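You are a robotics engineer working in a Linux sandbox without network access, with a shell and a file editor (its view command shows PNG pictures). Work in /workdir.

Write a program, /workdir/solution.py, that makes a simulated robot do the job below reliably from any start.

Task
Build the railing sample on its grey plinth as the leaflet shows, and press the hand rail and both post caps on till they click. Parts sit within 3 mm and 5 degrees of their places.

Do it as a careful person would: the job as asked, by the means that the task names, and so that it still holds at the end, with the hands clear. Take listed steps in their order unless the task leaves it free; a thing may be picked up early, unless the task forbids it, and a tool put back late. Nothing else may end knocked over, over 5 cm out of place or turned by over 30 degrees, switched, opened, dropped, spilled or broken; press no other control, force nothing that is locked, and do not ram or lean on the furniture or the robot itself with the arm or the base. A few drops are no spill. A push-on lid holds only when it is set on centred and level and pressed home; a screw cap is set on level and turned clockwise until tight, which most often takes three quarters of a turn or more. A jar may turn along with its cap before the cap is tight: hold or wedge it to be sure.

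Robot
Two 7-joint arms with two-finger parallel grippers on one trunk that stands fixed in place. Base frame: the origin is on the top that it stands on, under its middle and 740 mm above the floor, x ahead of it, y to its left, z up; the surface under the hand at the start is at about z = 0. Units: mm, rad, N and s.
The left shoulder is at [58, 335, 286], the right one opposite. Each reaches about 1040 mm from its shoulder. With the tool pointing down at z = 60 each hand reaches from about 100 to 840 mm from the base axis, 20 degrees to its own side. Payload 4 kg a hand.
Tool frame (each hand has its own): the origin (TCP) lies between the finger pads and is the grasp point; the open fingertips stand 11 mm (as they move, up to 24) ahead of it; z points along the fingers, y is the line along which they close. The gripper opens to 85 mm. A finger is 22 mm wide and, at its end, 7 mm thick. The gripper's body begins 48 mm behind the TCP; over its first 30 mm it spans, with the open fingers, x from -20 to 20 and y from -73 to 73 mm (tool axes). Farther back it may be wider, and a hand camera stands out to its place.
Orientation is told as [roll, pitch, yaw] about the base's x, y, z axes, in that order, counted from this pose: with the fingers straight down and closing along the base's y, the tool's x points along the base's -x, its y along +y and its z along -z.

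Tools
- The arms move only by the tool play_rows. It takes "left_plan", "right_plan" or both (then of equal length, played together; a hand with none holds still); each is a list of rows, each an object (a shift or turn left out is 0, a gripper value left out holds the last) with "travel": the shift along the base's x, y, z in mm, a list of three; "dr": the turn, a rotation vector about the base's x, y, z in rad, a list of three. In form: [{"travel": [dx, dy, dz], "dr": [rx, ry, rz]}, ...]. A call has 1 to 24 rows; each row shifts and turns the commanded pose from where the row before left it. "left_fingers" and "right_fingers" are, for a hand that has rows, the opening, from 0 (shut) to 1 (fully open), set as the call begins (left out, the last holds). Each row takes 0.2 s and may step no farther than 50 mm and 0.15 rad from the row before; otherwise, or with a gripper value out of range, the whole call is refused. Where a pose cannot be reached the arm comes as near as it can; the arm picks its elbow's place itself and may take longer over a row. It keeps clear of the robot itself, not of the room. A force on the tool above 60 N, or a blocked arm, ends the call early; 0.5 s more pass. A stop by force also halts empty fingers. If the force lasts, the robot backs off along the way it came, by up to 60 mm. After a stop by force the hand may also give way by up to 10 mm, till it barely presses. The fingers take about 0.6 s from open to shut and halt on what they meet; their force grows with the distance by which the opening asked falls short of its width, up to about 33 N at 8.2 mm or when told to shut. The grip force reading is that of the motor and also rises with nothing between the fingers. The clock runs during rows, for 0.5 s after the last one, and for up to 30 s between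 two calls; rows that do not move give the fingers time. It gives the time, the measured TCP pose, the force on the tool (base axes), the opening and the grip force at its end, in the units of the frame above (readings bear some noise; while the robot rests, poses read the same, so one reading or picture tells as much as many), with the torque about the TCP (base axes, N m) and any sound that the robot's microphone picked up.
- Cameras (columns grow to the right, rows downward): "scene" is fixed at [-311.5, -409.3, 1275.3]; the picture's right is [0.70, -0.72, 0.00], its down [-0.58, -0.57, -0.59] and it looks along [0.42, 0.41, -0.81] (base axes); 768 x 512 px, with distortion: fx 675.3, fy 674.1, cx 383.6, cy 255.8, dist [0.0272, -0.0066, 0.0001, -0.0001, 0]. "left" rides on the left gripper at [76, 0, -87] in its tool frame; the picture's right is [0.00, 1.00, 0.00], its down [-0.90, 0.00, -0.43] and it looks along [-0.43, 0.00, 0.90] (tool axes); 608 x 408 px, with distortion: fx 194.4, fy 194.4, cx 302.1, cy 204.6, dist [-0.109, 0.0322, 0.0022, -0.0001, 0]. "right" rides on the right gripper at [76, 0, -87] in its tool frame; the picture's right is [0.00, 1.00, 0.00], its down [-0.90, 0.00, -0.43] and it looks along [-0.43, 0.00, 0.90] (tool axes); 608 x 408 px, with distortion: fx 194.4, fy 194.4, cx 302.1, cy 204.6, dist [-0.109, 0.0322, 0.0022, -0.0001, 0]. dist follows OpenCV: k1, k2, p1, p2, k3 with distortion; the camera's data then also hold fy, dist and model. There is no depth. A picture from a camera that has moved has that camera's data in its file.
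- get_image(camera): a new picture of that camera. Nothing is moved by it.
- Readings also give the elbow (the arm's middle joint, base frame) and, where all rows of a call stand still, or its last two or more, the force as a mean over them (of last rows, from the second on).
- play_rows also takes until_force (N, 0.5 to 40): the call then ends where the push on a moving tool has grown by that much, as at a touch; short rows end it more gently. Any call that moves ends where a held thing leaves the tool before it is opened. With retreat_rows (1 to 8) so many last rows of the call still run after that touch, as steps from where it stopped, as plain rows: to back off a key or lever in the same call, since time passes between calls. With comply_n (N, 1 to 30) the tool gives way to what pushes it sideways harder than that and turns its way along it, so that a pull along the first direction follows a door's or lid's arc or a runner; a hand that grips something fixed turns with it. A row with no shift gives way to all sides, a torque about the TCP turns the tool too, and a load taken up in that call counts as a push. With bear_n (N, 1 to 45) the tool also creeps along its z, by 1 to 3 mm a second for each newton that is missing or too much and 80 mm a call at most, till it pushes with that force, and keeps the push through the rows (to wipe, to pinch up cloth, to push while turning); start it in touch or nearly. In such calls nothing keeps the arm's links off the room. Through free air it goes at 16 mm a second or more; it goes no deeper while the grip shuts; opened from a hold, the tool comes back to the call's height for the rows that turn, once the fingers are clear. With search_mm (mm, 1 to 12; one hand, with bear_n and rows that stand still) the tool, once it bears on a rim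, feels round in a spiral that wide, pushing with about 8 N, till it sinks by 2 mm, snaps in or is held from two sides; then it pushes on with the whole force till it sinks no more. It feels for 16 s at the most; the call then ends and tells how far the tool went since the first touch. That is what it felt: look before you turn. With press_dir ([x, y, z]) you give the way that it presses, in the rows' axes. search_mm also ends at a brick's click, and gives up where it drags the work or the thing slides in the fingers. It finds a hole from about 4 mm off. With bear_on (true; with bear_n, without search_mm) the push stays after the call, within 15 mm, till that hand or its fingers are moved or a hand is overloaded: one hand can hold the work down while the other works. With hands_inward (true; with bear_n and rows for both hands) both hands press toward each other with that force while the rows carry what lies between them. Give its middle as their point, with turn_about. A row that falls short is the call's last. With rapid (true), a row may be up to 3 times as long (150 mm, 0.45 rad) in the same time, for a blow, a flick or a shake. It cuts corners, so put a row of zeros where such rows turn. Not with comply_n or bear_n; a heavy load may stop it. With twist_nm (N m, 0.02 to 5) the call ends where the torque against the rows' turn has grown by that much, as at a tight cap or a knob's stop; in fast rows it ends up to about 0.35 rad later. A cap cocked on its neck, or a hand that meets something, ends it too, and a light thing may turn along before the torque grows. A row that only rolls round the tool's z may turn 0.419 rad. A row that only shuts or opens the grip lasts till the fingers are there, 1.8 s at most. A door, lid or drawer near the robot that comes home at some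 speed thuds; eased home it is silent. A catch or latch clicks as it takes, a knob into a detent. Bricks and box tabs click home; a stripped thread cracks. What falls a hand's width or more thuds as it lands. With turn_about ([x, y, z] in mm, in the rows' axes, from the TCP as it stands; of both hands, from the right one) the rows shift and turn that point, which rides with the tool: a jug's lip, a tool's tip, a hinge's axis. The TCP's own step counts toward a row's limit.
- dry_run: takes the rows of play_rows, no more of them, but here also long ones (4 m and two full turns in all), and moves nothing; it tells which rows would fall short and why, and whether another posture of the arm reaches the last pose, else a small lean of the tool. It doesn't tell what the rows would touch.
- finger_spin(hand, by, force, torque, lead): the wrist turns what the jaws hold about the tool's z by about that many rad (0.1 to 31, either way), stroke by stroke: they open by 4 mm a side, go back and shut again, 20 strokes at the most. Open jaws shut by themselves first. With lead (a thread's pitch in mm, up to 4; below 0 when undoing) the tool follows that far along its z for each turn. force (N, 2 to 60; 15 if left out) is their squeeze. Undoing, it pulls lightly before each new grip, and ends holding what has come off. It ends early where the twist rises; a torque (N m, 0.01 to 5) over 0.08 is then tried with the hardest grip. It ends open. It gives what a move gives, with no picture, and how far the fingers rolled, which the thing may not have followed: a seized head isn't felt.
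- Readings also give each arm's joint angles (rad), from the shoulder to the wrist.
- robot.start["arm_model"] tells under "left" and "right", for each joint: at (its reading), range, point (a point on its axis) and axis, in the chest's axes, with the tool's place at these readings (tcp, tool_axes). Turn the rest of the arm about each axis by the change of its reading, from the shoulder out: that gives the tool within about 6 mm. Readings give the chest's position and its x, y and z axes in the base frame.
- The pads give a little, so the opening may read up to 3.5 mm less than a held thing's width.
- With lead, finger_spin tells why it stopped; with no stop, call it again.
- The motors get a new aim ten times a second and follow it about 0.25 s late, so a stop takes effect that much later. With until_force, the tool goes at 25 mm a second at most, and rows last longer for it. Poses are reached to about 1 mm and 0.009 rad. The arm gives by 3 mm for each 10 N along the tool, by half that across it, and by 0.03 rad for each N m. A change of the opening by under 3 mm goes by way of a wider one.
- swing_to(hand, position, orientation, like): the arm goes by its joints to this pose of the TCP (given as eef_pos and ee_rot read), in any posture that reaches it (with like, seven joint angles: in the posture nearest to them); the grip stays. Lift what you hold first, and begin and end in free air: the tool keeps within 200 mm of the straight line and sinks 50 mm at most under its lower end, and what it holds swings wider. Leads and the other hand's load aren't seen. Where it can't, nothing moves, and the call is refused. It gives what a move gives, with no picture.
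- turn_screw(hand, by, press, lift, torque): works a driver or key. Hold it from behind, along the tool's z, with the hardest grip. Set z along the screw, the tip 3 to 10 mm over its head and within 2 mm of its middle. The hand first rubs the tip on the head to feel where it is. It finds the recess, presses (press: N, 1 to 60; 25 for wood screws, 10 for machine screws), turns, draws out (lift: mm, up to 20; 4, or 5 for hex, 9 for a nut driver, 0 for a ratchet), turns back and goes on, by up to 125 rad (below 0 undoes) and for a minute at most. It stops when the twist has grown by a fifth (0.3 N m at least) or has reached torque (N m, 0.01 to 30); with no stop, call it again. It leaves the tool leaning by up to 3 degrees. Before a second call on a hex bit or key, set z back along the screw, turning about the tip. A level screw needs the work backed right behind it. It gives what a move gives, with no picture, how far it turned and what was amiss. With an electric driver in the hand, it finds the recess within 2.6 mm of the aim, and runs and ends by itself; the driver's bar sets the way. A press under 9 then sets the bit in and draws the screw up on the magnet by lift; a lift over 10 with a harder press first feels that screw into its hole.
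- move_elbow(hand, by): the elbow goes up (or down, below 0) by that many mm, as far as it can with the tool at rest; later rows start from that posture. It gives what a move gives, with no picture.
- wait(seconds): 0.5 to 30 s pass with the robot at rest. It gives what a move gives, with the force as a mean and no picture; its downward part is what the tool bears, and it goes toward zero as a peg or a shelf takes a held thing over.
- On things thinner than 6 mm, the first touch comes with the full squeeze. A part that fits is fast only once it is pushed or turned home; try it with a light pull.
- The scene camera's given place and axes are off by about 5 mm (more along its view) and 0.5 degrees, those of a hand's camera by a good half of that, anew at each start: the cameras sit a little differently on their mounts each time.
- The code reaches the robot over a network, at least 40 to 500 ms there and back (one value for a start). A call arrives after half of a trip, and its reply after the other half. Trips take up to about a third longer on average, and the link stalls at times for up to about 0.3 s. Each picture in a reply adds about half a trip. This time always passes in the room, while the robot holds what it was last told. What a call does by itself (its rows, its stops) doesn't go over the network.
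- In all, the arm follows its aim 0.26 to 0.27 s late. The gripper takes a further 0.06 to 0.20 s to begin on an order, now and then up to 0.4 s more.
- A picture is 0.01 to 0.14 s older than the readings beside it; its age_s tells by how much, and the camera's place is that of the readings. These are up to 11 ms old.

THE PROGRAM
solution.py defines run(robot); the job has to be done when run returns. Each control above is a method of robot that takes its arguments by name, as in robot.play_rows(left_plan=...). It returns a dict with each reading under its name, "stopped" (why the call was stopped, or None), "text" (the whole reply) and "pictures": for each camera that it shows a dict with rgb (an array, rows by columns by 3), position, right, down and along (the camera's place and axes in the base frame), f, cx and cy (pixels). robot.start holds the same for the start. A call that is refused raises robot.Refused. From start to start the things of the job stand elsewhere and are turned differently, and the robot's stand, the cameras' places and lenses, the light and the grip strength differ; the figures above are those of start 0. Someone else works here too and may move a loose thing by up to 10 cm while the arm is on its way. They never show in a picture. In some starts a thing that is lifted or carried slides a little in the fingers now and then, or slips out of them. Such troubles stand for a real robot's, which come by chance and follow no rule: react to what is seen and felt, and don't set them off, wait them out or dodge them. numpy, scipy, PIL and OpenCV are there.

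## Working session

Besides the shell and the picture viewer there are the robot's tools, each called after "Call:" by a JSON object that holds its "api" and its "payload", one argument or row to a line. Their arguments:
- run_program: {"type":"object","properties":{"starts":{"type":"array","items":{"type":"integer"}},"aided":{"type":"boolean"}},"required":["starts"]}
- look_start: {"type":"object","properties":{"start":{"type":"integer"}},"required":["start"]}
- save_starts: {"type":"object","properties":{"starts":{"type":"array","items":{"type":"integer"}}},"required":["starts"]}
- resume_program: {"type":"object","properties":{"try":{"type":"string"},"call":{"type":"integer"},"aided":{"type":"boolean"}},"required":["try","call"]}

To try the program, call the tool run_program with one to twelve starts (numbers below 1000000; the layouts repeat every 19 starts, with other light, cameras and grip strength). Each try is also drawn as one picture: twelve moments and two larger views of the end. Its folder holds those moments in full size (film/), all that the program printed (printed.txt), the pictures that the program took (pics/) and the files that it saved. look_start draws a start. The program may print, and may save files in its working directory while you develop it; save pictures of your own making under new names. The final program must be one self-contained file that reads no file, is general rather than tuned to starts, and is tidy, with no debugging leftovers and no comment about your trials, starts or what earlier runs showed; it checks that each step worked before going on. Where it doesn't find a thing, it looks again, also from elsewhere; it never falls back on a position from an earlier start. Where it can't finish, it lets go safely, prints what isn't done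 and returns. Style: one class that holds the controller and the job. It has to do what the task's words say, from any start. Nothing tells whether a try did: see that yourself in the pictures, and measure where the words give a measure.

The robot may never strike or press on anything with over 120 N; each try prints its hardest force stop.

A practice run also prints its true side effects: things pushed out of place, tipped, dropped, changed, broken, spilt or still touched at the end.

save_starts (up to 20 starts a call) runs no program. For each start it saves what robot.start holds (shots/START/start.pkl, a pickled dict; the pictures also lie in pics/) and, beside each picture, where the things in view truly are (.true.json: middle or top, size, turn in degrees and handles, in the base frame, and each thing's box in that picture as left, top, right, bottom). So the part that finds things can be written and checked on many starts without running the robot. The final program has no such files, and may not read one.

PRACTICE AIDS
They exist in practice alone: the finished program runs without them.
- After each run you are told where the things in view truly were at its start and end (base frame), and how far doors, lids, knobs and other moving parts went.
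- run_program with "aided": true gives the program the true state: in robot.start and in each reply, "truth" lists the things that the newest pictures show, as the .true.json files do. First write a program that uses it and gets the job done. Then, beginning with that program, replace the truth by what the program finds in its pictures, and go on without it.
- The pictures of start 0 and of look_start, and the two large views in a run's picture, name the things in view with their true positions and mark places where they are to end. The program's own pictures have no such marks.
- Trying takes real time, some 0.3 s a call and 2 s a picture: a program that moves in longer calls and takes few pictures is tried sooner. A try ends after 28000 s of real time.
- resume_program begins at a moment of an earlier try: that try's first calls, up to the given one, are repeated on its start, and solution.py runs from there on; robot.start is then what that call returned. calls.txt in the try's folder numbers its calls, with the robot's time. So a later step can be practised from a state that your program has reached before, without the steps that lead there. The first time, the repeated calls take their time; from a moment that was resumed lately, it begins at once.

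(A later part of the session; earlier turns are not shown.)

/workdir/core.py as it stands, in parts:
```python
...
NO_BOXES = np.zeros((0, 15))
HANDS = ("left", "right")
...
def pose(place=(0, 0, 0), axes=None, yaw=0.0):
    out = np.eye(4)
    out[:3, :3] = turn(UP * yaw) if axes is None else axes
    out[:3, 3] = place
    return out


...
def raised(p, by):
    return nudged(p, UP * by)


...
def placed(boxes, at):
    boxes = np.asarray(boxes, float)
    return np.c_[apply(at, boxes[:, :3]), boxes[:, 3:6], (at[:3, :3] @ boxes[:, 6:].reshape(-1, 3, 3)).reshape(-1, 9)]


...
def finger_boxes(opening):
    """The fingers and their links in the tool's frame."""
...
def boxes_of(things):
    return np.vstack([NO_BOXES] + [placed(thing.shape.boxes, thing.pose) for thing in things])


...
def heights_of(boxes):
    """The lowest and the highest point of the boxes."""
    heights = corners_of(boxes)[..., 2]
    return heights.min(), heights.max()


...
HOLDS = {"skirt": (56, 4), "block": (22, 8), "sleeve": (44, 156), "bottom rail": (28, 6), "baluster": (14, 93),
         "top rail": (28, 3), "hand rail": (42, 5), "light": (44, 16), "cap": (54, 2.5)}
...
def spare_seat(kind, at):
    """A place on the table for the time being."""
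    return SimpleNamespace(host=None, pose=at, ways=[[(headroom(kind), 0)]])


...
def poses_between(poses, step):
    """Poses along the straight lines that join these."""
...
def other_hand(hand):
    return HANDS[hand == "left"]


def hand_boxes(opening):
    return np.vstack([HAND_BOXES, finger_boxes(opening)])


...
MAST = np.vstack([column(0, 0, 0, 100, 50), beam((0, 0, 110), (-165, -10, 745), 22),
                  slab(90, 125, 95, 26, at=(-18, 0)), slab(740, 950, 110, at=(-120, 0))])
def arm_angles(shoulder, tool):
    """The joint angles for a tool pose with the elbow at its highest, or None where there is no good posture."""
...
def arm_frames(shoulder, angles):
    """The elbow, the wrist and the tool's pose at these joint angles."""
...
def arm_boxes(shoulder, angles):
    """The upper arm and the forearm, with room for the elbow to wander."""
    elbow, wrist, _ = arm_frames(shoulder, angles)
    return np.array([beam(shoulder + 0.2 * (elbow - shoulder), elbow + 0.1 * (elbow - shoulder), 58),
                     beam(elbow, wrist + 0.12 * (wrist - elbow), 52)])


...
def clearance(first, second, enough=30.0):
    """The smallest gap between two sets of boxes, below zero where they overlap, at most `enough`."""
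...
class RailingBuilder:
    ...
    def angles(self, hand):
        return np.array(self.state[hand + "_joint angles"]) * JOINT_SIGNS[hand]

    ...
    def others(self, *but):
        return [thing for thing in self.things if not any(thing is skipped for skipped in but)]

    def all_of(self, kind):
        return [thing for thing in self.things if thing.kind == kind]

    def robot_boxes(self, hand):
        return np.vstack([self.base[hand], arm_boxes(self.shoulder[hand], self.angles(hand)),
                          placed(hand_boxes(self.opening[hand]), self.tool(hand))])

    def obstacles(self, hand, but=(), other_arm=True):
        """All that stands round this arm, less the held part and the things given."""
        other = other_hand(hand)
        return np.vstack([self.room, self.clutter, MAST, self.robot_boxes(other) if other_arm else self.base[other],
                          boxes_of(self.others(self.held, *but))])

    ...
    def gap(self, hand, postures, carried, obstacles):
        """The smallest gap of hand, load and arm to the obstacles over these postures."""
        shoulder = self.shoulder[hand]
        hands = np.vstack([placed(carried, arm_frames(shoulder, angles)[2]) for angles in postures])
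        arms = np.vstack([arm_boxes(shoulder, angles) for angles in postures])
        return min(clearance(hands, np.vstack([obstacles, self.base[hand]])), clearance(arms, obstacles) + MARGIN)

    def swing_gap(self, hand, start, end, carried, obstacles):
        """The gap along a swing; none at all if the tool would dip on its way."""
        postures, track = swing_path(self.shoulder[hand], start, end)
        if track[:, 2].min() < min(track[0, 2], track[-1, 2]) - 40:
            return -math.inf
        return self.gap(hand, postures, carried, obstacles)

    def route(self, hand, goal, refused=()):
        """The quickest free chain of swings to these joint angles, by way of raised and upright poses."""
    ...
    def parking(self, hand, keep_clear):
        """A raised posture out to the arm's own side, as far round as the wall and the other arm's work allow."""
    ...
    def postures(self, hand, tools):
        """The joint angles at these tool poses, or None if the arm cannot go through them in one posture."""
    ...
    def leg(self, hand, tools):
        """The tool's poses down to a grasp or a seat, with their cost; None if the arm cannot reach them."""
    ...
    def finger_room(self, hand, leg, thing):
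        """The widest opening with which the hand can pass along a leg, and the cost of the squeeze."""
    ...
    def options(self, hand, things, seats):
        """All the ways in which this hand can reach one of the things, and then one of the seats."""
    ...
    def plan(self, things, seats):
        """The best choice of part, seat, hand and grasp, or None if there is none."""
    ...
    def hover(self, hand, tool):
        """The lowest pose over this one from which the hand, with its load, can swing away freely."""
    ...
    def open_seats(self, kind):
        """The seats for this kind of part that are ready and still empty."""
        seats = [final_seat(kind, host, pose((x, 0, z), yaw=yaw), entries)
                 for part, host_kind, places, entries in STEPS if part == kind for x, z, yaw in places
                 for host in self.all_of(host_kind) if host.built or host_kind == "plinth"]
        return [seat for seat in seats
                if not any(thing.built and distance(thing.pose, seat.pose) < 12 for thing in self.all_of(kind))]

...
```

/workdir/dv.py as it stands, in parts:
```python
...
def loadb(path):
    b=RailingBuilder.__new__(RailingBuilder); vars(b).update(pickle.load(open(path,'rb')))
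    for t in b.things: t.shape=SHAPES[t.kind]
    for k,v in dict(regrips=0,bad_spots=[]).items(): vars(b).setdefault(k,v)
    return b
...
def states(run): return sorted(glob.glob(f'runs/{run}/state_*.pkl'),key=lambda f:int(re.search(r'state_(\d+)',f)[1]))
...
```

```bash
cd /workdir && cat dv.py x_dev.py t31.py t32.py t30.py t33.py build.py ed.py
```

```text
import core
from core import *
import pickle,sys,time,json,functools,geo
from mont import mont
np.set_printoptions(precision=2,suppress=True,linewidth=200)
class Fake:
    class Refused(Exception): pass
    def __init__(s,i): s.start=geo.st(i%19); s.n=0; s.t=0
def loadv(n,run='007'):
    V,fx,fy=pickle.load(open(f'runs/{run}_start{n}/views.pkl','rb'))
    for v in V:
        im=v.image.astype(np.float32); v.image=im*(100/np.median(im[is_table(im)],0)).astype(np.float32)
    return V,fx,fy
def draw(view,things,sc=1,crop=None):
    im=cv2.resize(view.image[:,:,::-1].clip(0,255).astype(np.uint8),None,fx=sc,fy=sc,interpolation=cv2.INTER_CUBIC)
    boxes=boxes_of(things)
    for t in things:
        e=visible_edges(view,t,boxes)
        for u in e.pixels: cv2.circle(im,tuple(((u+.5)*sc*16-8).astype(int)),12,(0,0,255),-1,cv2.LINE_AA,4)
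    if crop: im=im[crop[1]*sc:crop[3]*sc,crop[0]*sc:crop[2]*sc]
    return im
NAMES={'post skirt':'skirt','post sleeve':'sleeve','foot block':'block','amber post light':'light','thick bottom rail':'bottom rail','silver top rail':'top rail'}
def truth_err(i,things):
    out=[]
    for t in json.load(open(f'/workdir/shots/{i%19}/pics/000_scene.true.json'))['things']:
        k=NAMES.get(t['name'])
        if not k: continue
        c=[(np.linalg.norm(apply(x.pose,[7 if k=='sleeve' else 0,0,0])[:2]-t['centre'][:2]),math.degrees(wrap(yaw_of(x.pose)-math.radians(t['yaw']),2*math.pi/x.shape.turns))) for x in things if x.kind==k]
        d,a=min(c) if c else (999,0)
        out.append((k,round(d,1),round(a)))
    return out
import glob,os
def picview(path,camera=None,own=None):
    j=json.load(open(path[:-4]+'.json')); rgb=cv2.imread(path)[:,:,::-1].copy()
    im=rgb*(100/table_colour(rgb)); t=im[::2,::2][is_table(im[::2,::2])]
    if len(t)>1500: im*=100/np.median(t,0)
    return SimpleNamespace(hand=path.split('_')[-1][:-4],camera=camera_pose(j) if camera is None else camera,image=im.astype(np.float32),own_boxes=np.zeros((0,15)) if own is None else own,dist=np.array(j['dist']),focal=np.array([j['f'],j['fy']]),centre=np.array([j['cx'],j['cy']]))
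def fitviews(run):
    F=pickle.load(open(f'runs/{run}/fits.pkl','rb')); P=[(p,np.array(json.load(open(p[:-4]+'.json'))['position'])) for p in sorted(glob.glob(f'runs/{run}/pics/*.png')) if 'scene' not in p]
    out=[]
    for n,kind,cam,own,T in F:
        c=[(np.linalg.norm(x-cam[:3,3]),abs(int(os.path.basename(p)[:3])-n),p) for p,x in P]
        p=min(c)[2]
        out.append((n,kind,picview(p,cam,own),[new_thing(k,a) for k,a in T]))
    return out
def loadb(path):
    b=RailingBuilder.__new__(RailingBuilder); vars(b).update(pickle.load(open(path,'rb')))
    for t in b.things: t.shape=SHAPES[t.kind]
    for k,v in dict(regrips=0,bad_spots=[]).items(): vars(b).setdefault(k,v)
    return b
def callviews(run,b,n0,n1,width=44):
    out=[]
    for p in sorted(glob.glob(f'runs/{run}/pics/*.png')):
        if 'scene' in p: continue
        out.append(p)
    return out
import re
def states(run): return sorted(glob.glob(f'runs/{run}/state_*.pkl'),key=lambda f:int(re.search(r'state_(\d+)',f)[1]))
def surveyviews(run,b,mounts=None,limit=99):
    V=[]
    for p in sorted(p for p in glob.glob(f'runs/{run}/pics/*.png') if 'scene' not in p):
        v=picview(p)
        if v.camera[2,3]<380 and '000_' not in p or len(V)>=limit: break
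        tool=v.camera@inverse(b.camera_seat); v.own_boxes=np.vstack([placed(finger_boxes(85),tool),MAST,*b.base.values()])
        if mounts: v.camera=v.camera@mounts[v.hand]
        V.append(v)
    return V
import pickle,time,traceback,os
np.set_printoptions(precision=1,suppress=True,linewidth=220)
RESUME='@RESUME@'
LOG=None
CHAOS=@CHAOS@
def log(*a):
    print(*a,file=LOG); LOG.flush()
def vec(v): return '('+' '.join(f'{x:.1f}' for x in v)+')'
def rel(a,b):
    d=inverse(a)@b; return vec(d[:3,3])+vec(np.degrees(Rotation.from_matrix(d[:3,:3]).as_rotvec()))
class Dev(RailingBuilder):
    n=0
    def call(self,control,**a):
        self.n+=1; robot=self.robot; outer=self
        class R:
            Refused=robot.Refused
            def __getattr__(s,name):
                def f(**a):
                    try: r=getattr(robot,name)(**a)
                    except robot.Refused as e: log(f'  #{outer.n} REFUSED',name,str(e)[:100],a.get('position')); raise
                    outer.note(name,a,r); return r
                return f
        self.robot=R()
        try: return super().call(control,**a)
        finally: self.robot=robot
    def note(self,control,a,r):
        h=a.get('hand') or a.get('camera') or ('left' if 'left_plan' in a else 'right')
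        if control=='get_image': return
        extra={k.replace('until_force','uf').replace(h+'_',''):(round(v*85) if 'fingers' in k else v) for k,v in a.items() if 'plan' not in k and k not in('hand','position','orientation','like','press_dir')}
        if h+'_plan' in a and 'fingers' not in extra: extra['d']=vec(np.sum([x.get('travel',[0,0,0]) for x in a[h+'_plan']],0))
        known=[k for k in r if k!='text']
        notes=[l[:170] for l in r['text'].split('\n') if (l.split(':')[0] not in known or 'click' in l or 'heard' in l or 'sound' in l) and not l.startswith('stopped')]
        st=(r['stopped'] or ''); st='TOUCH' if 'as much as was asked' in st else st.split('): ')[-1][:90]
        log(f"  #{self.n} {r['clock']:.0f}s {'sw' if control=='swing_to' else ''} {h[0]}",' '.join(f'{k}={v}' for k,v in extra.items()),'>',vec(r[h+'_eef_pos']),'F'+vec(r[h+'_contact_force']),'w',r[h+'_width'],st,*notes)
    def fit(self,thing,view,doubt,others,*a,**k):
        r=super().fit(thing,view,doubt,others,*a,**k); t=changed(thing,pose=thing.pose if r is None else r); e=evidence(t,[view],others)
        log(f'  #{self.n} fit',thing.kind,'FAILED' if r is None else rel(thing.pose,r),f'sup {e.support:.2f} gaps {2*(e.support-e.presence):.2f} seen {e.seen:.0f}')
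        self.pics.append((self.n,thing.kind,view.camera,view.own_boxes,[(t.kind,t.pose)]+[(x.kind,x.pose) for x in self.things if x is not thing]))
        return r
    def save(self):
        d={k:v for k,v in vars(self).items() if k not in('robot','views','pics','state')}
        d['state']={k:v for k,v in self.state.items() if k not in('pictures','truth')}
        pickle.dump(d,open(f'state_{self.n}.pkl','wb'))
    def stand_clear(self):
        log('END',sum(t.built for t in self.things)); self.save(); super().stand_clear()
    def add_part(self,kind):
        try: super().add_part(kind)
        except Trouble as e:
            if str(e).startswith('no ') or 'drawn' in str(e): log(f'TROUBLE #{self.n}',e); self.save()
            raise
    def recover(self):
        try: super().recover()
        except Trouble as e: log(f'TROUBLE #{self.n} in recovery',e); self.save(); raise
    def all_found(self):
        log('MISSING',self.missing()); return super().all_found()
    def survey(self):
        if RESUME: return
        super().survey(); log('SURVEY',[(t.kind,t.pose[:2,3].round(1).tolist(),round(math.degrees(yaw_of(t.pose)),1)) for t in self.things if t.kind!='baluster'],len(self.clutter),'cpu',time.process_time())
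    def look_again(self):
        old=list(self.things); log(f'LOOK #{self.n}',np.array(self.doubtful).round().tolist()); self.save(); super().look_again()
        log('FOUND',[(t.kind,vec(apply(t.pose,t.shape.inner.mean(0))),vec(t.pose[:3,2])) for t in self.things if not any(t is o for o in old)])
    def find(self,kinds,views,area,least=0.45,fallen=False):
        if fallen: pickle.dump(([changed(v,image=v.image.clip(0,255).astype(np.uint8),open=None) for v in views],area,self.things),open(f'look_{self.n}.pkl','wb'))
        return super().find(kinds,views,area,least,fallen)
    def withdraw(self,hand,rise):
        if self.held is not None: log('SWINGCARRY',self.held.kind)
        return super().withdraw(hand,rise)
    def probe(self,seat):
        a=seat.pose; h=self.height_over(seat); r=super().probe(seat); log(f'PROBE #{self.n} {self.held.kind} at {h:.1f}',r,rel(a,seat.pose)); return r
    def check_hold(self,view):
        a=self.in_hand; st=still_there(view,self.marks) if self.marks else -1; r=super().check_hold(view)
        log(f'SLID #{self.n}' if r else f'HOLD #{self.n}',self.held.kind,f'still {st:.2f}',r,rel(a,self.in_hand))
        return r
    drop=None; dropped=()
    def follow(self,hand,tools,**g):
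        if self.held is not None and self.drop is not None and len(tools)>3 and not g:
            T=poses_between([self.aim[hand]]+tools,15); f=self.drop; self.drop=None
            super().follow(hand,T[1:max(2,int(len(T)*f))]); t=self.held; self.held=None
            self.fingers(hand,HOLDS[t.kind][0]+6); self.lose(t); log('DROP',t.kind,vec(t.pose[:3,3])); raise Trouble('test drop')
        return super().follow(hand,tools,**g)
    def carry(self,plan):
        k=plan.thing.kind; key=(k,len(self.open_seats(k))); self.drop=None
        if CHAOS and key not in self.dropped:
            self.dropped+=(key,)
            if RNG.random()<CHAOS*{'baluster':0.6,'light':1.5,'cap':1.5}.get(k,1): self.drop=RNG.uniform(0.55,1.02)
        self.save(); z=plan.grasp[:3,2]
        log(f'PICK #{self.n}',plan.thing.kind,plan.hand,vec(plan.thing.pose[:3,3]),'pitch',round(math.copysign(math.acos(max(-1,min(1,-z[2]))),plan.grasp[2,0]),2),'open',plan.pick.opening,plan.put.opening,'to',vec(plan.seat.pose[:3,3]),f'cost {plan.cost:.1f} cpu',round(time.process_time()))
        try: super().carry(plan)
        except Trouble as e: log(f'TROUBLE #{self.n}',e,'at',vec(self.tool(self.hand)[:3,3])); raise
    def set_on(self,plan):
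        t=self.held; self.last=None
        try: super().set_on(plan)
        finally:
            if self.last is not None: log(f'SITS #{self.n}',t.kind,rel(plan.seat.host.pose@plan.seat.offset,self.last),t.built)
    def let_go(self,plan,doubt):
        t=self.held; r=super().let_go(plan,doubt); self.last=t.pose; return r
    def set_down(self,plan):
        log(f'SETDOWN #{self.n}',self.held.kind,vec(plan.seat.pose[:3,3]),vec(plan.seat.pose[2,:3])); super().set_down(plan)
    def drag(self,plan):
        log(f'DRAG #{self.n}',plan.thing.kind,plan.hand,[vec(t[:3,3]) for t in plan.leg.tools],vec(plan.leg.tools[0][:3,2])); super().drag(plan)
    def insert(self,seat):
        r=super().insert(seat); log(f'INSERT #{self.n}',self.held.kind,r,rel(seat.pose,self.held.pose),'clicked',self.clicked); return r
def run(robot):
    global LOG,RNG
    RNG=np.random.default_rng(int(robot.start['pictures']['scene']['rgb'].sum()) if not RESUME else 1)
    LOG=open('log.txt','w')
    if RESUME:
        b=Dev.__new__(Dev); vars(b).update(pickle.load(open(RESUME,'rb'))); b.robot=robot
        for t in b.things: t.shape=SHAPES[t.kind]
        for k,v in dict(regrips=0,bad_spots=[],misread=np.eye(4),marks=None).items(): vars(b).setdefault(k,v)
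    else: b=Dev(robot)
    b.pics=[]
    try: b.do_job()
    except Exception as e: log(traceback.format_exc()); print('ERR',e)
    pickle.dump(b.pics,open('fits.pkl','wb'))
    print('built',sum(t.built for t in b.things),'cpu',round(time.process_time()))
from dv import *
cv2.setNumThreads(1)
def put(b,hand,q):
    T=arm_frames(b.shoulder[hand],q)[2]; b.aim[hand]=T; b.state[hand+'_joint angles']=q*JOINT_SIGNS[hand]; b.state[hand+'_eef_pos']=T[:3,3]; b.state[hand+'_ee_rot']=Rotation.from_matrix(T[:3,:3]@DOWN_AXES).as_euler('xyz')
def dry(b):
    out=[]
    while kind:=next((k for k,*_ in STEPS if b.open_seats(k)),None):
        seats=b.open_seats(kind); things=[t for t in b.all_of(kind) if not t.built]
        if not things: out.append(kind+':MISSING'); break
        p=b.plan(things,seats) or b.plan_clearing(things[0]) or b.plan_stopover(things,seats)
        if p is None: t,s=things[0],seats[0]; out.append(f'{kind}:NONE@{t.pose[:2,3].round()}')
        else:
            t,s=p.thing,p.seat
            if not s.host or p.cost>9: out.append(f'{t.kind}{"" if s.host else " STOP"+str(s.pose[:2,3])}:{p.cost:.0f}')
            put(b,other_hand(p.hand),b.parking(other_hand(p.hand),p.room)); put(b,p.hand,p.put.chain[0])
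        t.pose=s.pose; t.built=bool(s.host)
        if len(out)>12: break
    return out
if __name__=='__main__':
  for run in sys.argv[1:]:
    i=int(run[9:]); b=loadb(states(run)[0]); V=surveyviews(run,b,None,14)
    b.room[1,0]=b.far_x+55
    b.mounts={h:np.eye(4) for h in HANDS}; b.clutter=np.array([slab(0,290,2000)]); b.things=[]; b.mirages=[]
    b.views=V; rounds=[]; b.sweep=lambda *a:(rounds.append(1),[])[1]; b.slide=lambda *a,**k:None
    t=time.process_time(); b.survey(); t=time.process_time()-t
    sup=[evidence(x,sorted(V,key=lambda v:distance(v.camera,x.pose))[:7],b.others(x)).support for x in b.things if x.kind!='baluster']
    E=truth_err(i,b.things); err=[d for k,d,a in E if d<20]
    print(run,len(V),'rounds',len(rounds),f'{t:.0f}s sup {np.mean(sup):.2f} min {min(sup):.2f} err {np.sqrt(np.mean(np.square(err))):.2f}',[e for e in E if e[1]>3 or abs(e[2])>3],b.missing(),[(t.pose-b.things[0].pose)[:2,3].round() for t in b.all_of('leaflet')],len(b.clutter),*[f"{m[:3,3].round(1)}{np.degrees(turn_between(np.eye(4),m)).round(1)}" for h,m in b.mounts.items()])
    pickle.dump({k:v for k,v in vars(b).items() if k not in('views','sweep','slide')},open(f'v/sv{i}.pkl','wb'))
    print('     ',dry(b),flush=True)
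from t31 import *
b=loadb('v/sv0.pkl')
for t,s in zip(b.all_of('skirt'),b.open_seats('skirt')): t.pose=s.pose; t.built=True
T=[t for t in b.all_of('block') if t.pose[1,3]<200]; seats=b.open_seats('block')
names=lambda hand:[('room',b.room),('mast',MAST),('baseL',b.base['left']),('baseR',b.base['right'])]+[(t.kind,boxes_of([t])) for t in b.others(T[0])]
seen=set()
for hand in HANDS:
  for o in sorted(b.options(hand,T,seats),key=lambda o:o.cost):
    if id(o.pick) in seen: continue
    seen.add(id(o.pick)); leg=o.pick
    chain=b.postures(hand,poses_between(leg.tools+[raised(leg.tools[-1],60)],12))
    G=sorted((b.gap(hand,chain,hand_boxes(27),B) if 'base' not in n else clearance(np.vstack([placed(hand_boxes(27),t) for t in leg.tools]),B),n) for n,B in names(hand))[:2]
    print(hand,round(o.cost,1),leg.tools[-1][:3,2].round(2),leg.tools[-1][:3,0].round(2),[(round(g,1),n) for g,n in G],b.finger_room(hand,leg,T[0]),b.finger_room(hand,o.put,T[0]))
print(b.plan(T,seats)); t=time.time(); print(b.plan_stopover(T,seats),time.time()-t); p=b.plan_drag(T[0]); print(p and (p.hand,[x[:3,3] for x in p.leg.tools]))
from dv import *
b=loadb('runs/019_start8/state_27.pkl')
p=b.plan(b.all_of('skirt'),b.open_seats('skirt'))
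print(p.hand,np.array(p.pick.chain),np.array(p.put.chain))
for f in states('019_start8')[1:14:3]:
    b=loadb(f); print(f,b.angles('right'),b.state['right_elbow'],arm_frames(b.shoulder['right'],b.angles('right'))[0], arm_angles(b.shoulder['right'],b.tool('right')))
    g=b.parking('right',NO_BOXES); t=time.time(); r=b.route('right',g); print(g,len(r),f'{time.time()-t:.1f}s'); print(np.array(r))
from t31 import *
for i in sys.argv[1:]:
    b=loadb(f'v/sv{i}.pkl'); t=time.time(); print(i,dry(b),round(time.time()-t))
import sys,glob,os
s=''.join(open(p).read() for p in sorted(glob.glob('/workdir/src/*.py')))
open('/workdir/core.py','w').write(s)
if len(sys.argv)>1: s+='\n\n'+open(sys.argv[1]).read().replace('@RESUME@','/workdir/runs/'+sys.argv[2] if len(sys.argv)>2 else '').replace('@CHAOS@',os.environ.get('CHAOS','0'))
open('/workdir/solution.py','w').write(s)
def sub(f,a,b):
    f='/workdir/'+f; s=open(f).read(); assert s.count(a)==1,(f,a,s.count(a)); open(f,'w').write(s.replace(a,b))
def between(f,a,z,b):
    f='/workdir/'+f; s=open(f).read(); i=s.index(a); j=s.index(z,i) if z else len(s); open(f,'w').write(s[:i]+b+s[j:])
```

```bash
cd /workdir && head -20 runs/024_start75/log.txt; ls runs/024_start75; grep -E "PICK|TROUBLE|DRAG|LOOK|FOUND|REFUSED|END" runs/024_start69/log.txt | tail -30; grep -E "PICK|TROUBLE|DRAG|LOOK|FOUND|REFUSED|END" runs/024_start71/log.txt | tail -30
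```

```text
  #1 1s  l d=(0.0 0.0 1.0) > (432.9 155.0 362.8) F(-0.6 -0.5 -0.2) w 85.3 
  #2 3s  r d=(0.0 -0.1 64.1) > (462.8 -285.8 329.6) F(0.4 0.2 -0.6) w 85.2 
END 0
  #3 6s  r d=(0.1 -0.3 29.6) > (462.3 -286.7 359.8) F(-0.6 -0.8 -0.2) w 85.2 
  #4 11s sw r  > (145.5 -638.2 400.2) F(0.5 0.2 0.4) w 85.2 
calls.txt
film
film.png
fits.pkl
log.txt
pics
printed.txt
solution.py
state_2.pkl
PICK #334 baluster left (441.2 -75.4 8.0) pitch 0.0 open 30 30 to (337.8 349.1 57.2) cost 0.5 cpu 171
PICK #354 baluster left (476.4 -67.8 8.0) pitch 0.0 open 30 30 to (337.6 380.0 57.2) cost 0.6 cpu 174
PICK #378 baluster left (511.3 -60.0 8.0) pitch 0.0 open 30 30 to (337.3 411.2 57.3) cost 0.6 cpu 177
PICK #401 baluster left (300.2 -105.6 8.0) pitch 0.0 open 30 30 to (336.6 226.5 57.2) cost 1.1 cpu 180
PICK #420 top rail left (314.4 646.0 0.0) pitch 0.0 open 44 44 to (336.2 320.0 168.5) cost 0.9 cpu 185
PICK #442 hand rail left (339.9 742.5 -0.0) pitch 0.0 open 58 58 to (337.1 320.4 176.5) cost 0.7 cpu 192
PICK #471 light left (79.9 143.4 0.0) pitch -0.4 open 60 60 to (337.3 171.1 210.3) cost 3.8 cpu 199
PICK #491 light left (171.4 313.8 -0.0) pitch -0.8 open 60 60 to (336.8 470.1 210.3) cost 6.9 cpu 203
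TROUBLE #492 the left arm finds no free way at (341.4 168.7 312.2)
PICK #493 light left (171.4 313.8 -0.0) pitch -0.8 open 60 60 to (336.8 470.1 210.3) cost 9.9 cpu 209
TROUBLE #494 the left arm finds no free way at (340.1 168.4 357.5)
PICK #495 light left (171.4 313.8 -0.0) pitch -0.8 open 60 60 to (336.8 470.1 210.3) cost 12.9 cpu 215
TROUBLE #496 the left arm finds no free way at (339.6 168.2 403.3)
PICK #497 light left (171.4 313.8 -0.0) pitch -0.8 open 60 60 to (336.8 470.1 210.3) cost 16.0 cpu 221
TROUBLE #498 the left arm finds no free way at (340.8 167.2 440.5)
PICK #499 light left (171.4 313.8 -0.0) pitch -0.8 open 60 60 to (336.8 470.1 210.3) cost 19.0 cpu 228
TROUBLE #500 the left arm finds no free way at (340.8 167.2 443.3)
PICK #501 light left (171.4 313.8 -0.0) pitch -0.8 open 60 60 to (336.8 470.1 210.3) cost 22.0 cpu 247
TROUBLE #502 the left arm finds no free way at (340.5 167.1 444.9)
PICK #503 light left (171.4 313.8 -0.0) pitch -0.8 open 60 60 to (336.8 470.1 210.3) cost 25.0 cpu 265
TROUBLE #504 the left arm finds no free way at (340.0 167.5 446.6)
PICK #505 light left (171.4 313.8 -0.0) pitch -0.8 open 60 60 to (336.8 470.1 210.3) cost 28.0 cpu 286
TROUBLE #506 the left arm finds no free way at (339.4 167.7 448.2)
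PICK #507 light left (171.4 313.8 -0.0) pitch -0.8 open 60 60 to (336.8 470.1 210.3) cost 31.0 cpu 306
TROUBLE #508 the left arm finds no free way at (339.5 167.8 449.0)
PICK #509 light left (171.4 313.8 -0.0) pitch -0.8 open 60 60 to (336.8 470.1 210.3) cost 34.0 cpu 324
TROUBLE #510 the left arm finds no free way at (339.2 167.8 449.8)
PICK #511 light left (171.4 313.8 -0.0) pitch -0.8 open 60 60 to (336.8 470.1 210.3) cost 37.0 cpu 342
TROUBLE #512 the left arm finds no free way at (339.2 167.5 450.6)
END 17
PICK #27 skirt left (211.2 140.9 0.0) pitch -0.5 open 72 72 to (336.8 269.9 28.0) cost 5.6 cpu 89
PICK #51 skirt left (204.2 254.2 0.0) pitch -0.5 open 72 72 to (336.4 -30.2 28.0) cost 4.9 cpu 92
TROUBLE #59 the skirt is not where it was at (205.1 231.8 50.3)
LOOK #60 [[204.0, 254.0]]
FOUND [('skirt', '(146.1 303.5 9.0)', '(-0.0 -0.0 1.0)')]
PICK #69 skirt left (146.1 303.5 0.0) pitch -0.6 open 72 72 to (336.6 -30.2 28.0) cost 6.9 cpu 105
TROUBLE #70 the left arm finds no free way at (344.8 291.2 290.2)
PICK #71 skirt left (146.1 303.5 0.0) pitch -0.6 open 72 72 to (336.6 -30.2 28.0) cost 9.9 cpu 124
TROUBLE #72 the left arm finds no free way at (344.0 290.4 335.5)
PICK #73 skirt right (146.1 303.5 0.0) pitch 0.5 open 72 72 to (336.6 -30.2 28.0) cost 12.9 cpu 143
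TROUBLE #75 the right arm finds no free way at (113.9 523.1 449.9)
PICK #76 skirt left (146.1 303.5 0.0) pitch -0.6 open 72 72 to (336.6 -30.2 28.0) cost 12.9 cpu 186
TROUBLE #77 the left arm finds no free way at (114.2 523.2 493.5)
PICK #78 skirt right (146.1 303.5 0.0) pitch 0.7 open 72 72 to (336.6 -30.2 28.0) cost 14.9 cpu 252
TROUBLE #80 the right arm finds no free way at (113.5 522.9 449.9)
PICK #81 skirt right (146.1 303.5 0.0) pitch 0.5 open 72 72 to (336.6 -30.2 28.0) cost 15.9 cpu 298
TROUBLE #83 the right arm finds no free way at (113.8 522.9 450.2)
PICK #84 skirt left (146.1 303.5 0.0) pitch -0.6 open 72 72 to (336.6 -30.2 28.0) cost 15.9 cpu 340
TROUBLE #85 the left arm finds no free way at (115.3 522.7 495.4)
PICK #86 skirt right (146.1 303.5 0.0) pitch 0.7 open 72 72 to (336.6 -30.2 28.0) cost 17.9 cpu 399
TROUBLE #88 the right arm finds no free way at (113.2 523.0 450.1)
PICK #89 skirt right (146.1 303.5 0.0) pitch 0.5 open 72 72 to (336.6 -30.2 28.0) cost 18.9 cpu 444
TROUBLE #91 the right arm finds no free way at (113.1 522.5 450.1)
PICK #92 skirt left (146.1 303.5 0.0) pitch -0.6 open 72 72 to (336.6 -30.2 28.0) cost 18.9 cpu 493
TROUBLE #93 the left arm finds no free way at (113.4 522.3 495.6)
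END 1
```

```bash
cd /workdir && cat > t40.py <<'E'
from t31 import *
def explain(b,hand,goal):
    start,sh=b.angles(hand),b.shoulder[hand]
    carried,obs=b.carried(hand),b.obstacles(hand)
    print('start',start,'goal',goal)
    names=[('room',b.room),('clutter',b.clutter),('mast',MAST),('other',b.robot_boxes(other_hand(hand)))]+[(t.kind,boxes_of([t])) for t in b.others(b.held)]
    for lab,q in (('start',start),('goal',goal)):
        T=arm_frames(sh,q)[2]
        print(lab,T[:3,3],T[:3,2],'gap',b.gap(hand,[q],carried,obs),'own',clearance(placed(carried,T),b.base[hand]),sorted((round(min(clearance(placed(carried,T),B),clearance(arm_boxes(sh,q),B)+15),1),n) for n,B in names)[:3])
        for rise in (60,130,210,300):
            a=arm_angles(sh,raised(T,rise))
            print('  rise',rise,a,None if a is None else (b.gap(hand,[a],carried,obs),b.swing_gap(hand,q,a,carried,obs)))
    t=time.time(); r=b.route(hand,goal); print('route',len(r),time.time()-t)
if __name__=='__main__':
    b=loadb(states('024_start69')[-2])
    p=b.plan([t for t in b.all_of('light') if not t.built],b.open_seats('light'))
    hand,thing,tool=p.hand,p.thing,p.pick.tools[-1]; b.opening[hand]=p.pick.opening
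    tips = heights_of(placed(finger_boxes(p.pick.opening), tool))[0]
    clear = min(heights_of(boxes_of([thing]))[1] - tips, 45) + 8
    above=b.hover(hand,raised(tool,clear+6)); print(p.hand,tool[:3,3],above[:3,3],p.cost)
    explain(b,hand,arm_angles(b.shoulder[hand],above))
    b=loadb(states('024_start71')[-2])
    p=b.plan([t for t in b.all_of('skirt') if not t.built],b.open_seats('skirt'))
    hand,thing,tool=p.hand,p.thing,p.pick.tools[-1]; b.opening[hand]=p.pick.opening
    tips = heights_of(placed(finger_boxes(p.pick.opening), tool))[0]
    clear = min(heights_of(boxes_of([thing]))[1] - tips, 45) + 8
    above=b.hover(hand,raised(tool,clear+6)); print(p.hand,tool[:3,3],above[:3,3],p.cost)
    explain(b,hand,arm_angles(b.shoulder[hand],above))
E
python t40.py
```

```text
left [170.07 302.14  39.48] [170.07 302.14 316.14] 36.98233265539934
start [ 0.11  0.37 -0.81  1.12  0.02  2.05 -0.71] goal [-1.24  0.    0.    2.16  0.32  1.72  0.37]
start [348.05 165.66 447.48] [-0.37 -0.01 -0.93] gap 30.0 own 30.0 [(30.0, 'baluster'), (30.0, 'baluster'), (30.0, 'baluster')]
  rise 60 None None
  rise 130 None None
  rise 210 None None
  rise 300 None None
goal [170.07 302.14 316.14] [ 0.08  0.71 -0.7 ] gap -7.493663268291563 own -7.493663268291563 [(30.0, 'baluster'), (30.0, 'baluster'), (30.0, 'baluster')]
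  rise 60 [-1.24 -0.07  0.    2.01  0.33  1.93  0.44] (18.960893528072233, -7.493663268291563)
  rise 130 None None
  rise 210 None None
  rise 300 None None
route 0 21.39466953277588
left [151.56 284.18  26.99] [151.56 284.18 291.21] 18.92402066910149
start [ 1.28 -0.23  0.01  1.44  0.01  1.93 -2.78] goal [-0.99 -0.04  0.    2.14  0.17  1.62  0.26]
start [112.38 522.37 496.02] [-0.  0. -1.] gap 30.0 own 30.0 [(30.0, 'baluster'), (30.0, 'baluster'), (30.0, 'baluster')]
  rise 60 None None
  rise 130 None None
  rise 210 None None
  rise 300 None None
goal [151.56 284.18 291.21] [-0.15  0.54 -0.83] gap 1.5356744837917944 own 1.5356744837917944 [(30.0, 'baluster'), (30.0, 'baluster'), (30.0, 'baluster')]
  rise 60 [-0.99 -0.1   0.    1.99  0.17  1.83  0.3 ] (4.498628641724821, 1.5356744837917944)
  rise 130 None None
  rise 210 None None
  rise 300 None None
route 0 74.78296065330505
```

```bash
cd /workdir && cat runs/024_start75/printed.txt; cat > t41.py <<'E'
from t40 import *
b=loadb('runs/024_start75/state_2.pkl')
g=b.parking('right',NO_BOXES); explain(b,'right',g)
print(b.angles('left'),b.tool('left')[:3,3], b.state['right_elbow'],arm_frames(b.shoulder['right'],b.angles('right'))[0])
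print(b.swing_gap('right',b.angles('right'),g,b.carried('right'),b.obstacles('right')))
E
python t41.py; cat runs/024_start75/calls.txt | head
```

```text
Giving up: the right arm finds no free way.
Not set on: 2 x skirt, 2 x block, 2 x sleeve, 1 x bottom rail, 7 x baluster, 1 x top rail, 1 x hand rail, 2 x light, 2 x cap.
built 0 cpu 3
start [-0.73  0.65  1.53  1.5  -0.65  1.6  -2.38] goal [-1.3   0.01  0.    1.55  0.    1.58 -2.38]
start [ 478.41 -285.44  321.79] [ 0. -0. -1.] gap 20.702943576926117 own 30.0 [(20.7, 'clutter'), (30.0, 'mast'), (30.0, 'other')]
  rise 60 None None
  rise 130 None None
  rise 210 None None
  rise 300 None None
goal [ 145.8  -638.34  400.  ] [-0.  0. -1.] gap 30.0 own 30.0 [(30.0, 'clutter'), (30.0, 'mast'), (30.0, 'other')]
  rise 60 [-1.3   0.03  0.    1.34 -0.    1.77 -2.38] (30.0, 30.0)
  rise 130 None None
  rise 210 None None
  rise 300 None None
route 0 3.021556854248047
[ 0.01  0.29 -0.62  1.39  0.17  1.51  2.54] [432.9 155.  362.8] [239.6, -505.6, 622.4] [ 249.36 -501.    620.54]
-1.2870796271079143
1 1.2 s play_rows
2 2.6 s play_rows
3 6.1 s play_rows
4 11.2 s swing_to
```

```bash
cd /workdir && grep -E "PICK.*(cap|rail)|TROUBLE|DRAG|LOOK|FOUND|REFUSED|END" runs/024_start68/log.txt | tail -42;  grep -E "PICK.*(cap|rail)|TROUBLE|DRAG|LOOK|FOUND|REFUSED|END" runs/024_start67/log.txt | tail -32; grep SURVEY runs/024_start68/log.txt runs/024_start67/log.txt
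```

```text
PICK #168 bottom rail left (352.2 324.1 0.0) pitch 0.0 open 44 44 to (387.5 70.0 51.8) cost 1.8 cpu 99
PICK #356 top rail left (402.8 388.7 0.0) pitch 0.0 open 44 44 to (388.6 70.1 167.5) cost 1.5 cpu 139
PICK #388 hand rail left (365.7 459.0 -0.0) pitch 0.0 open 58 58 to (387.3 69.5 175.7) cost 1.2 cpu 147
PICK #462 cap left (168.6 238.7 0.0) pitch -0.4 open 70 70 to (386.9 219.3 243.9) cost 4.2 cpu 158
DRAG #482 cap right ['(289.5 529.6 82.4)', '(289.5 529.6 42.4)', '(289.5 474.6 42.4)'] (0.0 0.6 -0.8)
TROUBLE #493 the cap had to be drawn into the open
LOOK #494 [[290.0, 543.0]]
FOUND [('cap', '(290.3 545.1 15.3)', '(0.0 -0.0 1.0)')]
DRAG #501 cap right ['(290.3 531.4 82.4)', '(290.3 531.4 42.4)', '(317.8 483.7 42.4)'] (0.0 0.6 -0.8)
TROUBLE #513 the cap had to be drawn into the open
LOOK #514 [[290.0, 545.0]]
FOUND [('cap', '(297.3 541.3 15.3)', '(0.0 -0.0 1.0)')]
DRAG #521 cap right ['(297.3 527.6 82.4)', '(297.3 527.6 42.4)', '(269.8 480.0 42.4)'] (0.0 0.6 -0.8)
TROUBLE #533 the cap had to be drawn into the open
LOOK #534 [[297.0, 541.0]]
FOUND [('cap', '(295.3 541.0 15.3)', '(0.0 0.0 1.0)')]
DRAG #541 cap right ['(295.3 527.3 82.4)', '(295.3 527.3 42.4)', '(322.8 479.7 42.4)'] (0.0 0.6 -0.8)
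TROUBLE #551 the cap had to be drawn into the open
LOOK #552 [[295.0, 541.0]]
FOUND [('cap', '(298.2 540.3 15.3)', '(0.0 -0.0 1.0)')]
DRAG #559 cap right ['(298.2 526.6 82.4)', '(298.2 526.6 42.4)', '(298.2 471.6 42.4)'] (0.0 0.6 -0.8)
TROUBLE #571 the cap had to be drawn into the open
LOOK #572 [[298.0, 540.0]]
FOUND [('cap', '(297.9 541.8 15.3)', '(0.0 0.0 1.0)')]
DRAG #579 cap right ['(297.9 528.1 82.4)', '(297.9 528.1 42.4)', '(270.4 480.5 42.4)'] (0.0 0.6 -0.8)
TROUBLE #589 the cap had to be drawn into the open
LOOK #590 [[298.0, 542.0]]
FOUND [('cap', '(295.3 539.6 15.3)', '(0.0 0.0 1.0)')]
DRAG #597 cap left ['(295.3 532.5 82.2)', '(295.3 532.5 42.2)', '(322.8 484.8 42.2)'] (0.0 0.3 -1.0)
TROUBLE #604 the cap had to be drawn into the open
LOOK #605 [[295.0, 540.0]]
FOUND [('cap', '(297.5 537.1 15.3)', '(0.0 0.0 1.0)')]
DRAG #610 cap left ['(307.1 527.4 82.4)', '(307.1 527.4 42.4)', '(279.6 479.8 42.4)'] (-0.4 0.4 -0.8)
TROUBLE #617 the cap had to be drawn into the open
LOOK #618 [[297.0, 537.0]]
FOUND [('cap', '(286.0 524.3 15.2)', '(0.0 0.0 1.0)')]
PICK #622 cap left (286.0 524.3 -0.0) pitch -0.6 open 70 70 to (387.4 -80.7 242.9) cost 4.8 cpu 344
END 20
TROUBLE #233 the bottom rail has slid in the fingers at (389.4 167.7 293.0)
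PICK #241 bottom rail left (512.0 38.5 -0.0) pitch 0.0 open 44 44 to (387.1 169.9 50.9) cost 0.9 cpu 192
TROUBLE #285 the baluster slipped out of the fingers at (483.5 -44.6 152.1)
LOOK #286 [[485.0, -44.0]]
FOUND [('baluster', '(495.1 -25.2 6.8)', '(-0.5 -0.9 0.0)')]
TROUBLE #309 the baluster slipped out of the fingers at (501.7 87.3 156.5)
LOOK #310 [[501.0, 87.0]]
FOUND [('baluster', '(491.1 77.9 21.7)', '(-1.0 -0.0 0.3)')]
TROUBLE #332 the right arm finds no free way at (534.5 76.2 58.3)
PICK #518 top rail left (333.1 522.2 0.0) pitch 0.0 open 44 44 to (386.9 170.1 168.1) cost 1.3 cpu 318
DRAG #546 hand rail left ['(266.5 617.5 80.1)', '(266.5 617.5 40.1)', '(239.0 569.9 40.1)'] (-0.2 0.2 -1.0)
TROUBLE #552 the hand rail had to be drawn into the open
LOOK #553 [[261.0, 623.0]]
FOUND [('hand rail', '(237.1 579.3 15.3)', '(0.0 -0.1 1.0)')]
PICK #557 hand rail left (236.9 579.9 3.0) pitch -0.2 open 58 58 to (387.5 169.4 176.0) cost 2.0 cpu 342
TROUBLE #653 the hand rail does not go on at (387.6 170.9 266.0)
PICK #660 hand rail left (269.9 227.3 -0.0) pitch -0.4 open 58 58 to (386.6 170.0 176.1) cost 3.2 cpu 352
PICK #731 cap left (187.9 329.1 -0.0) pitch -0.4 open 70 70 to (387.8 319.6 244.0) cost 4.4 cpu 363
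DRAG #754 cap left ['(46.5 450.0 82.4)', '(46.5 450.0 42.4)', '(-8.5 450.0 42.4)'] (0.4 -0.4 -0.8)
TROUBLE #764 the cap had to be drawn into the open
LOOK #765 [[56.0, 440.0]]
FOUND [('cap', '(51.7 437.5 15.2)', '(-0.0 0.0 1.0)')]
DRAG #774 cap left ['(61.4 447.2 82.4)', '(61.4 447.2 42.4)', '(6.4 447.2 42.4)'] (-0.4 -0.4 -0.8)
TROUBLE #783 the cap had to be drawn into the open
LOOK #784 [[52.0, 438.0]]
FOUND [('cap', '(-0.7 435.5 15.2)', '(0.0 0.0 1.0)')]
DRAG #790 cap left ['(-10.3 445.2 82.4)', '(-10.3 445.2 42.4)', '(37.3 472.7 42.4)'] (0.4 -0.4 -0.8)
TROUBLE #799 the cap had to be drawn into the open
LOOK #800 [[-1.0, 436.0]]
FOUND [('cap', '(46.4 461.8 15.2)', '(0.0 0.0 1.0)')]
PICK #805 cap left (46.4 461.8 -0.0) pitch -0.4 open 70 70 to (386.6 19.6 243.6) cost 5.0 cpu 462
END 20
runs/024_start68/log.txt:SURVEY [('plinth', [386.9, 70.1], 90.1), ('leaflet', [630.0, 359.2], 0.4), ('hand rail', [365.7, 459.0], 0.4), ('bottom rail', [352.2, 324.1], 4.3), ('top rail', [402.8, 388.7], 0.6), ('rack', [408.3, -286.5], 174.3), ('light', [98.9, 26.8], 20.6), ('light', [578.4, -124.5], 66.5), ('skirt', [464.3, -417.4], 9.1), ('skirt', [104.0, 137.1], 49.8), ('cap', [289.5, 543.3], 44.8), ('cap', [168.6, 238.7], 49.7), ('block', [486.5, 243.5], 5.7), ('block', [372.8, -160.5], 0.5), ('sleeve', [489.6, -57.9], 68.4), ('sleeve', [232.1, 54.7], 149.9)] 13 cpu 77.516096961
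runs/024_start67/log.txt:SURVEY [('plinth', [386.8, 169.7], 90.0), ('leaflet', [622.7, 459.7], 0.1), ('hand rail', [261.5, 622.6], 171.7), ('bottom rail', [406.8, 425.0], -0.0), ('top rail', [333.1, 522.2], 165.7), ('rack', [477.0, -238.3], 149.1), ('light', [226.8, 40.0], 69.2), ('light', [300.1, -337.1], 72.7), ('skirt', [480.2, -95.0], 23.9), ('skirt', [129.7, 245.5], 17.7), ('cap', [187.9, 329.1], 77.4), ('cap', [56.2, 440.3], 8.3), ('block', [214.0, -131.6], 74.1), ('block', [187.3, 163.8], 45.5), ('sleeve', [499.3, 220.4], 122.2), ('sleeve', [610.3, 83.8], -41.8)] 13 cpu 90.398446114
```

```bash
cd /workdir && cat > t42.py <<'E'
from t40 import *
def why(b,kind,near):
    T=[min((t for t in b.all_of(kind) if not t.built),key=lambda t:math.dist(t.pose[:2,3],near))]; seats=b.open_seats(kind)
    print(kind,T[0].pose[:3,3],'far',b.far_x,b.far_y)
    names=lambda hand:[('room',b.room),('mast',MAST),('baseL',b.base['left']),('baseR',b.base['right'])]+[(f'clut{i}',c[None]) for i,c in enumerate(b.clutter)]+[(t.kind,boxes_of([t])) for t in b.others(T[0])]
    seen=set(); w=HOLDS[kind][0]
    for hand in HANDS:
      k=0
      for o in sorted(b.options(hand,T,[spare_seat(kind,T[0].pose)]),key=lambda o:o.cost):
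        if id(o.pick) in seen: continue
        seen.add(id(o.pick)); leg=o.pick; k+=1
        if k>8: break
        chain=b.postures(hand,poses_between(leg.tools+[raised(leg.tools[-1],60)],12))
        G=sorted((b.gap(hand,chain,hand_boxes(w+5),B) if 'base' not in n else clearance(np.vstack([placed(hand_boxes(w+5),t) for t in leg.tools]),B),n) for n,B in names(hand))[:3]
        print(hand,round(o.cost,1),leg.tools[-1][:3,2].round(2),leg.tools[-1][:3,0].round(2),[(round(g,1),n) for g,n in G],b.finger_room(hand,leg,T[0]))
    print(b.clutter[:,:6])
if __name__=='__main__':
    why(loadb('runs/024_start68/state_482.pkl') if os.path.exists('runs/024_start68/state_482.pkl') else loadb('runs/024_start68/state_462.pkl'),'cap',(290,543))
    why(loadb('runs/024_start67/state_518.pkl'),'hand rail',(290,543))
    why(loadb('runs/024_start67/state_731.pkl'),'cap',(56,440))
E
python t42.py
```

```text
cap [289.52 543.29   0.  ] far 740.0 570.0
left 2.0 [-0.14 -0.14 -0.98] [ 0.7   0.69 -0.2 ] [(-93.3, 'room'), (30.0, 'baluster'), (30.0, 'baluster')] (None, inf)
left 2.2 [-0.14  0.14 -0.98] [ 0.69 -0.7  -0.2 ] [(-27.7, 'room'), (30.0, 'baluster'), (30.0, 'baluster')] (None, inf)
left 2.2 [ 0.14 -0.14 -0.98] [ 0.69 -0.7   0.2 ] [(-86.9, 'room'), (30.0, 'baluster'), (30.0, 'baluster')] (None, inf)
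left 2.6 [-0.  0. -1.] [ 0.71 -0.71 -0.  ] [(-39.6, 'room'), (30.0, 'baluster'), (30.0, 'baluster')] (None, inf)
left 2.7 [-0.14  0.14 -0.98] [-0.69  0.7   0.2 ] [(-47.5, 'room'), (30.0, 'baluster'), (30.0, 'baluster')] (None, inf)
left 2.8 [-0.  0. -1.] [ 0.71  0.71 -0.  ] [(-68.7, 'room'), (30.0, 'baluster'), (30.0, 'baluster')] (None, inf)
left 2.8 [ 0.27 -0.28 -0.92] [ 0.65 -0.65  0.39] [(-127.0, 'room'), (30.0, 'baluster'), (30.0, 'baluster')] (None, inf)
left 2.9 [ 0.14 -0.14 -0.98] [-0.69  0.7  -0.2 ] [(-93.6, 'room'), (30.0, 'baluster'), (30.0, 'baluster')] (None, inf)
right 7.0 [ 0.51  0.51 -0.7 ] [0.49 0.49 0.72] [(-43.0, 'baseL'), (-8.6, 'room'), (30.0, 'baluster')] (None, inf)
right 8.6 [ 0.51  0.51 -0.7 ] [-0.49 -0.49 -0.72] [(-43.0, 'baseL'), (-8.6, 'room'), (30.0, 'baluster')] (None, inf)
[[  280.    -601.25    30.      18.75    30.      30.  ]
 [  278.75  -541.25    30.      20.      30.      30.  ]
 [  281.25  -501.25    30.      17.5     10.      30.  ]
 [  315.    -601.25    30.      16.25    30.      30.  ]
 [  311.25  -541.25    30.      12.5     30.      30.  ]
 [  312.5   -502.5     30.      13.75     8.75    30.  ]
 [  401.25  -601.25    30.      17.5     30.      30.  ]
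 [  398.75  -555.      30.      20.      16.25    30.  ]
 [  397.5   -490.      30.      21.25    18.75    30.  ]
 [  446.25  -601.25    30.      27.5     30.      30.  ]
 [  443.75  -555.      30.      25.      16.25    30.  ]
 [  440.    -490.      30.      21.25    16.25    30.  ]
 [    0.   -1130.     145.    2000.     500.     145.  ]]
hand rail [261.48 622.58  -0.  ] far 740.0 675.0
left 0.9 [ 0. -0. -1.] [ 0.99 -0.14  0.  ] [(-17.8, 'room'), (23.8, 'top rail'), (30.0, 'baluster')] (None, inf)
left 1.5 [ 0. -0. -1.] [-0.99  0.14 -0.  ] [(-17.8, 'room'), (23.8, 'top rail'), (30.0, 'baluster')] (None, inf)
left 1.7 [ 0. -0. -1.] [ 0.99 -0.14  0.  ] [(-14.2, 'room'), (26.0, 'top rail'), (30.0, 'baluster')] (None, inf)
left 1.8 [-0.2   0.03 -0.98] [ 0.97 -0.14 -0.2 ] [(-16.0, 'room'), (23.7, 'top rail'), (30.0, 'baluster')] (None, inf)
left 2.1 [-0.2   0.03 -0.98] [-0.97  0.14  0.2 ] [(-16.0, 'room'), (23.7, 'top rail'), (30.0, 'baluster')] (None, inf)
left 2.4 [ 0. -0. -1.] [-0.99  0.14 -0.  ] [(-14.2, 'room'), (26.0, 'top rail'), (30.0, 'baluster')] (None, inf)
left 2.5 [ 0. -0. -1.] [ 0.99 -0.14  0.  ] [(-21.5, 'room'), (21.2, 'top rail'), (30.0, 'baluster')] (None, inf)
left 2.6 [ 0.39 -0.06 -0.92] [ 0.91 -0.13  0.39] [(-24.6, 'room'), (19.8, 'top rail'), (30.0, 'baluster')] (None, inf)
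[[  278.75  -496.25    30.      20.      30.      30.  ]
 [  278.75  -436.25    30.      20.      30.      30.  ]
 [  281.25  -398.75    30.      17.5      7.5     30.  ]
 [  311.25  -496.25    30.      12.5     30.      30.  ]
 [  311.25  -436.25    30.      12.5     30.      30.  ]
 [  311.25  -398.75    30.      12.5      7.5     30.  ]
 [  401.25  -496.25    30.      17.5     30.      30.  ]
 [  398.75  -436.25    30.      20.      30.      30.  ]
 [  396.25  -390.      30.      22.5     16.25    30.  ]
 [  441.25  -496.25    30.      22.5     30.      30.  ]
 [  443.75  -453.75    30.      25.      12.5     30.  ]
 [  440.    -391.25    30.      21.25    15.      30.  ]
 [    0.   -1025.     145.    2000.     500.     145.  ]]
cap [ 56.18 440.3    0.  ] far 740.0 675.0
left 5.5 [ 0.08 -0.56 -0.83] [-0.12  0.82 -0.56] [(-12.5, 'room'), (30.0, 'baluster'), (30.0, 'baluster')] (None, inf)
left 6.6 [ 0.1  -0.71 -0.7 ] [-0.1   0.69 -0.72] [(-63.0, 'room'), (30.0, 'baluster'), (30.0, 'baluster')] (None, inf)
left 7.2 [-0.71 -0.1  -0.7 ] [ 0.69  0.1  -0.72] [(1.9, 'room'), (6.6, 'baluster'), (6.6, 'baluster')] (None, inf)
right 16.3 [-0.06  0.39 -0.92] [-0.13  0.91  0.39] [(-93.7, 'baseL'), (3.9, 'room'), (30.0, 'baluster')] (None, inf)
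right 16.9 [-0.03  0.2  -0.98] [-0.14  0.97  0.2 ] [(-62.4, 'baseL'), (3.9, 'room'), (30.0, 'baluster')] (None, inf)
right 20.1 [-0.08  0.56 -0.83] [-0.12  0.82  0.56] [(-82.4, 'baseL'), (3.7, 'room'), (30.0, 'baluster')] (None, inf)
right 21.4 [-0.08  0.56 -0.83] [ 0.12 -0.82 -0.56] [(-82.4, 'baseL'), (3.7, 'room'), (30.0, 'baluster')] (None, inf)
[[  278.75  -496.25    30.      20.      30.      30.  ]
 [  278.75  -436.25    30.      20.      30.      30.  ]
 [  281.25  -398.75    30.      17.5      7.5     30.  ]
 [  311.25  -496.25    30.      12.5     30.      30.  ]
 [  311.25  -436.25    30.      12.5     30.      30.  ]
 [  311.25  -398.75    30.      12.5      7.5     30.  ]
 [  401.25  -496.25    30.      17.5     30.      30.  ]
 [  398.75  -436.25    30.      20.      30.      30.  ]
 [  396.25  -390.      30.      22.5     16.25    30.  ]
 [  441.25  -496.25    30.      22.5     30.      30.  ]
 [  443.75  -453.75    30.      25.      12.5     30.  ]
 [  440.    -391.25    30.      21.25    15.      30.  ]
 [    0.   -1025.     145.    2000.     500.     145.  ]]
```

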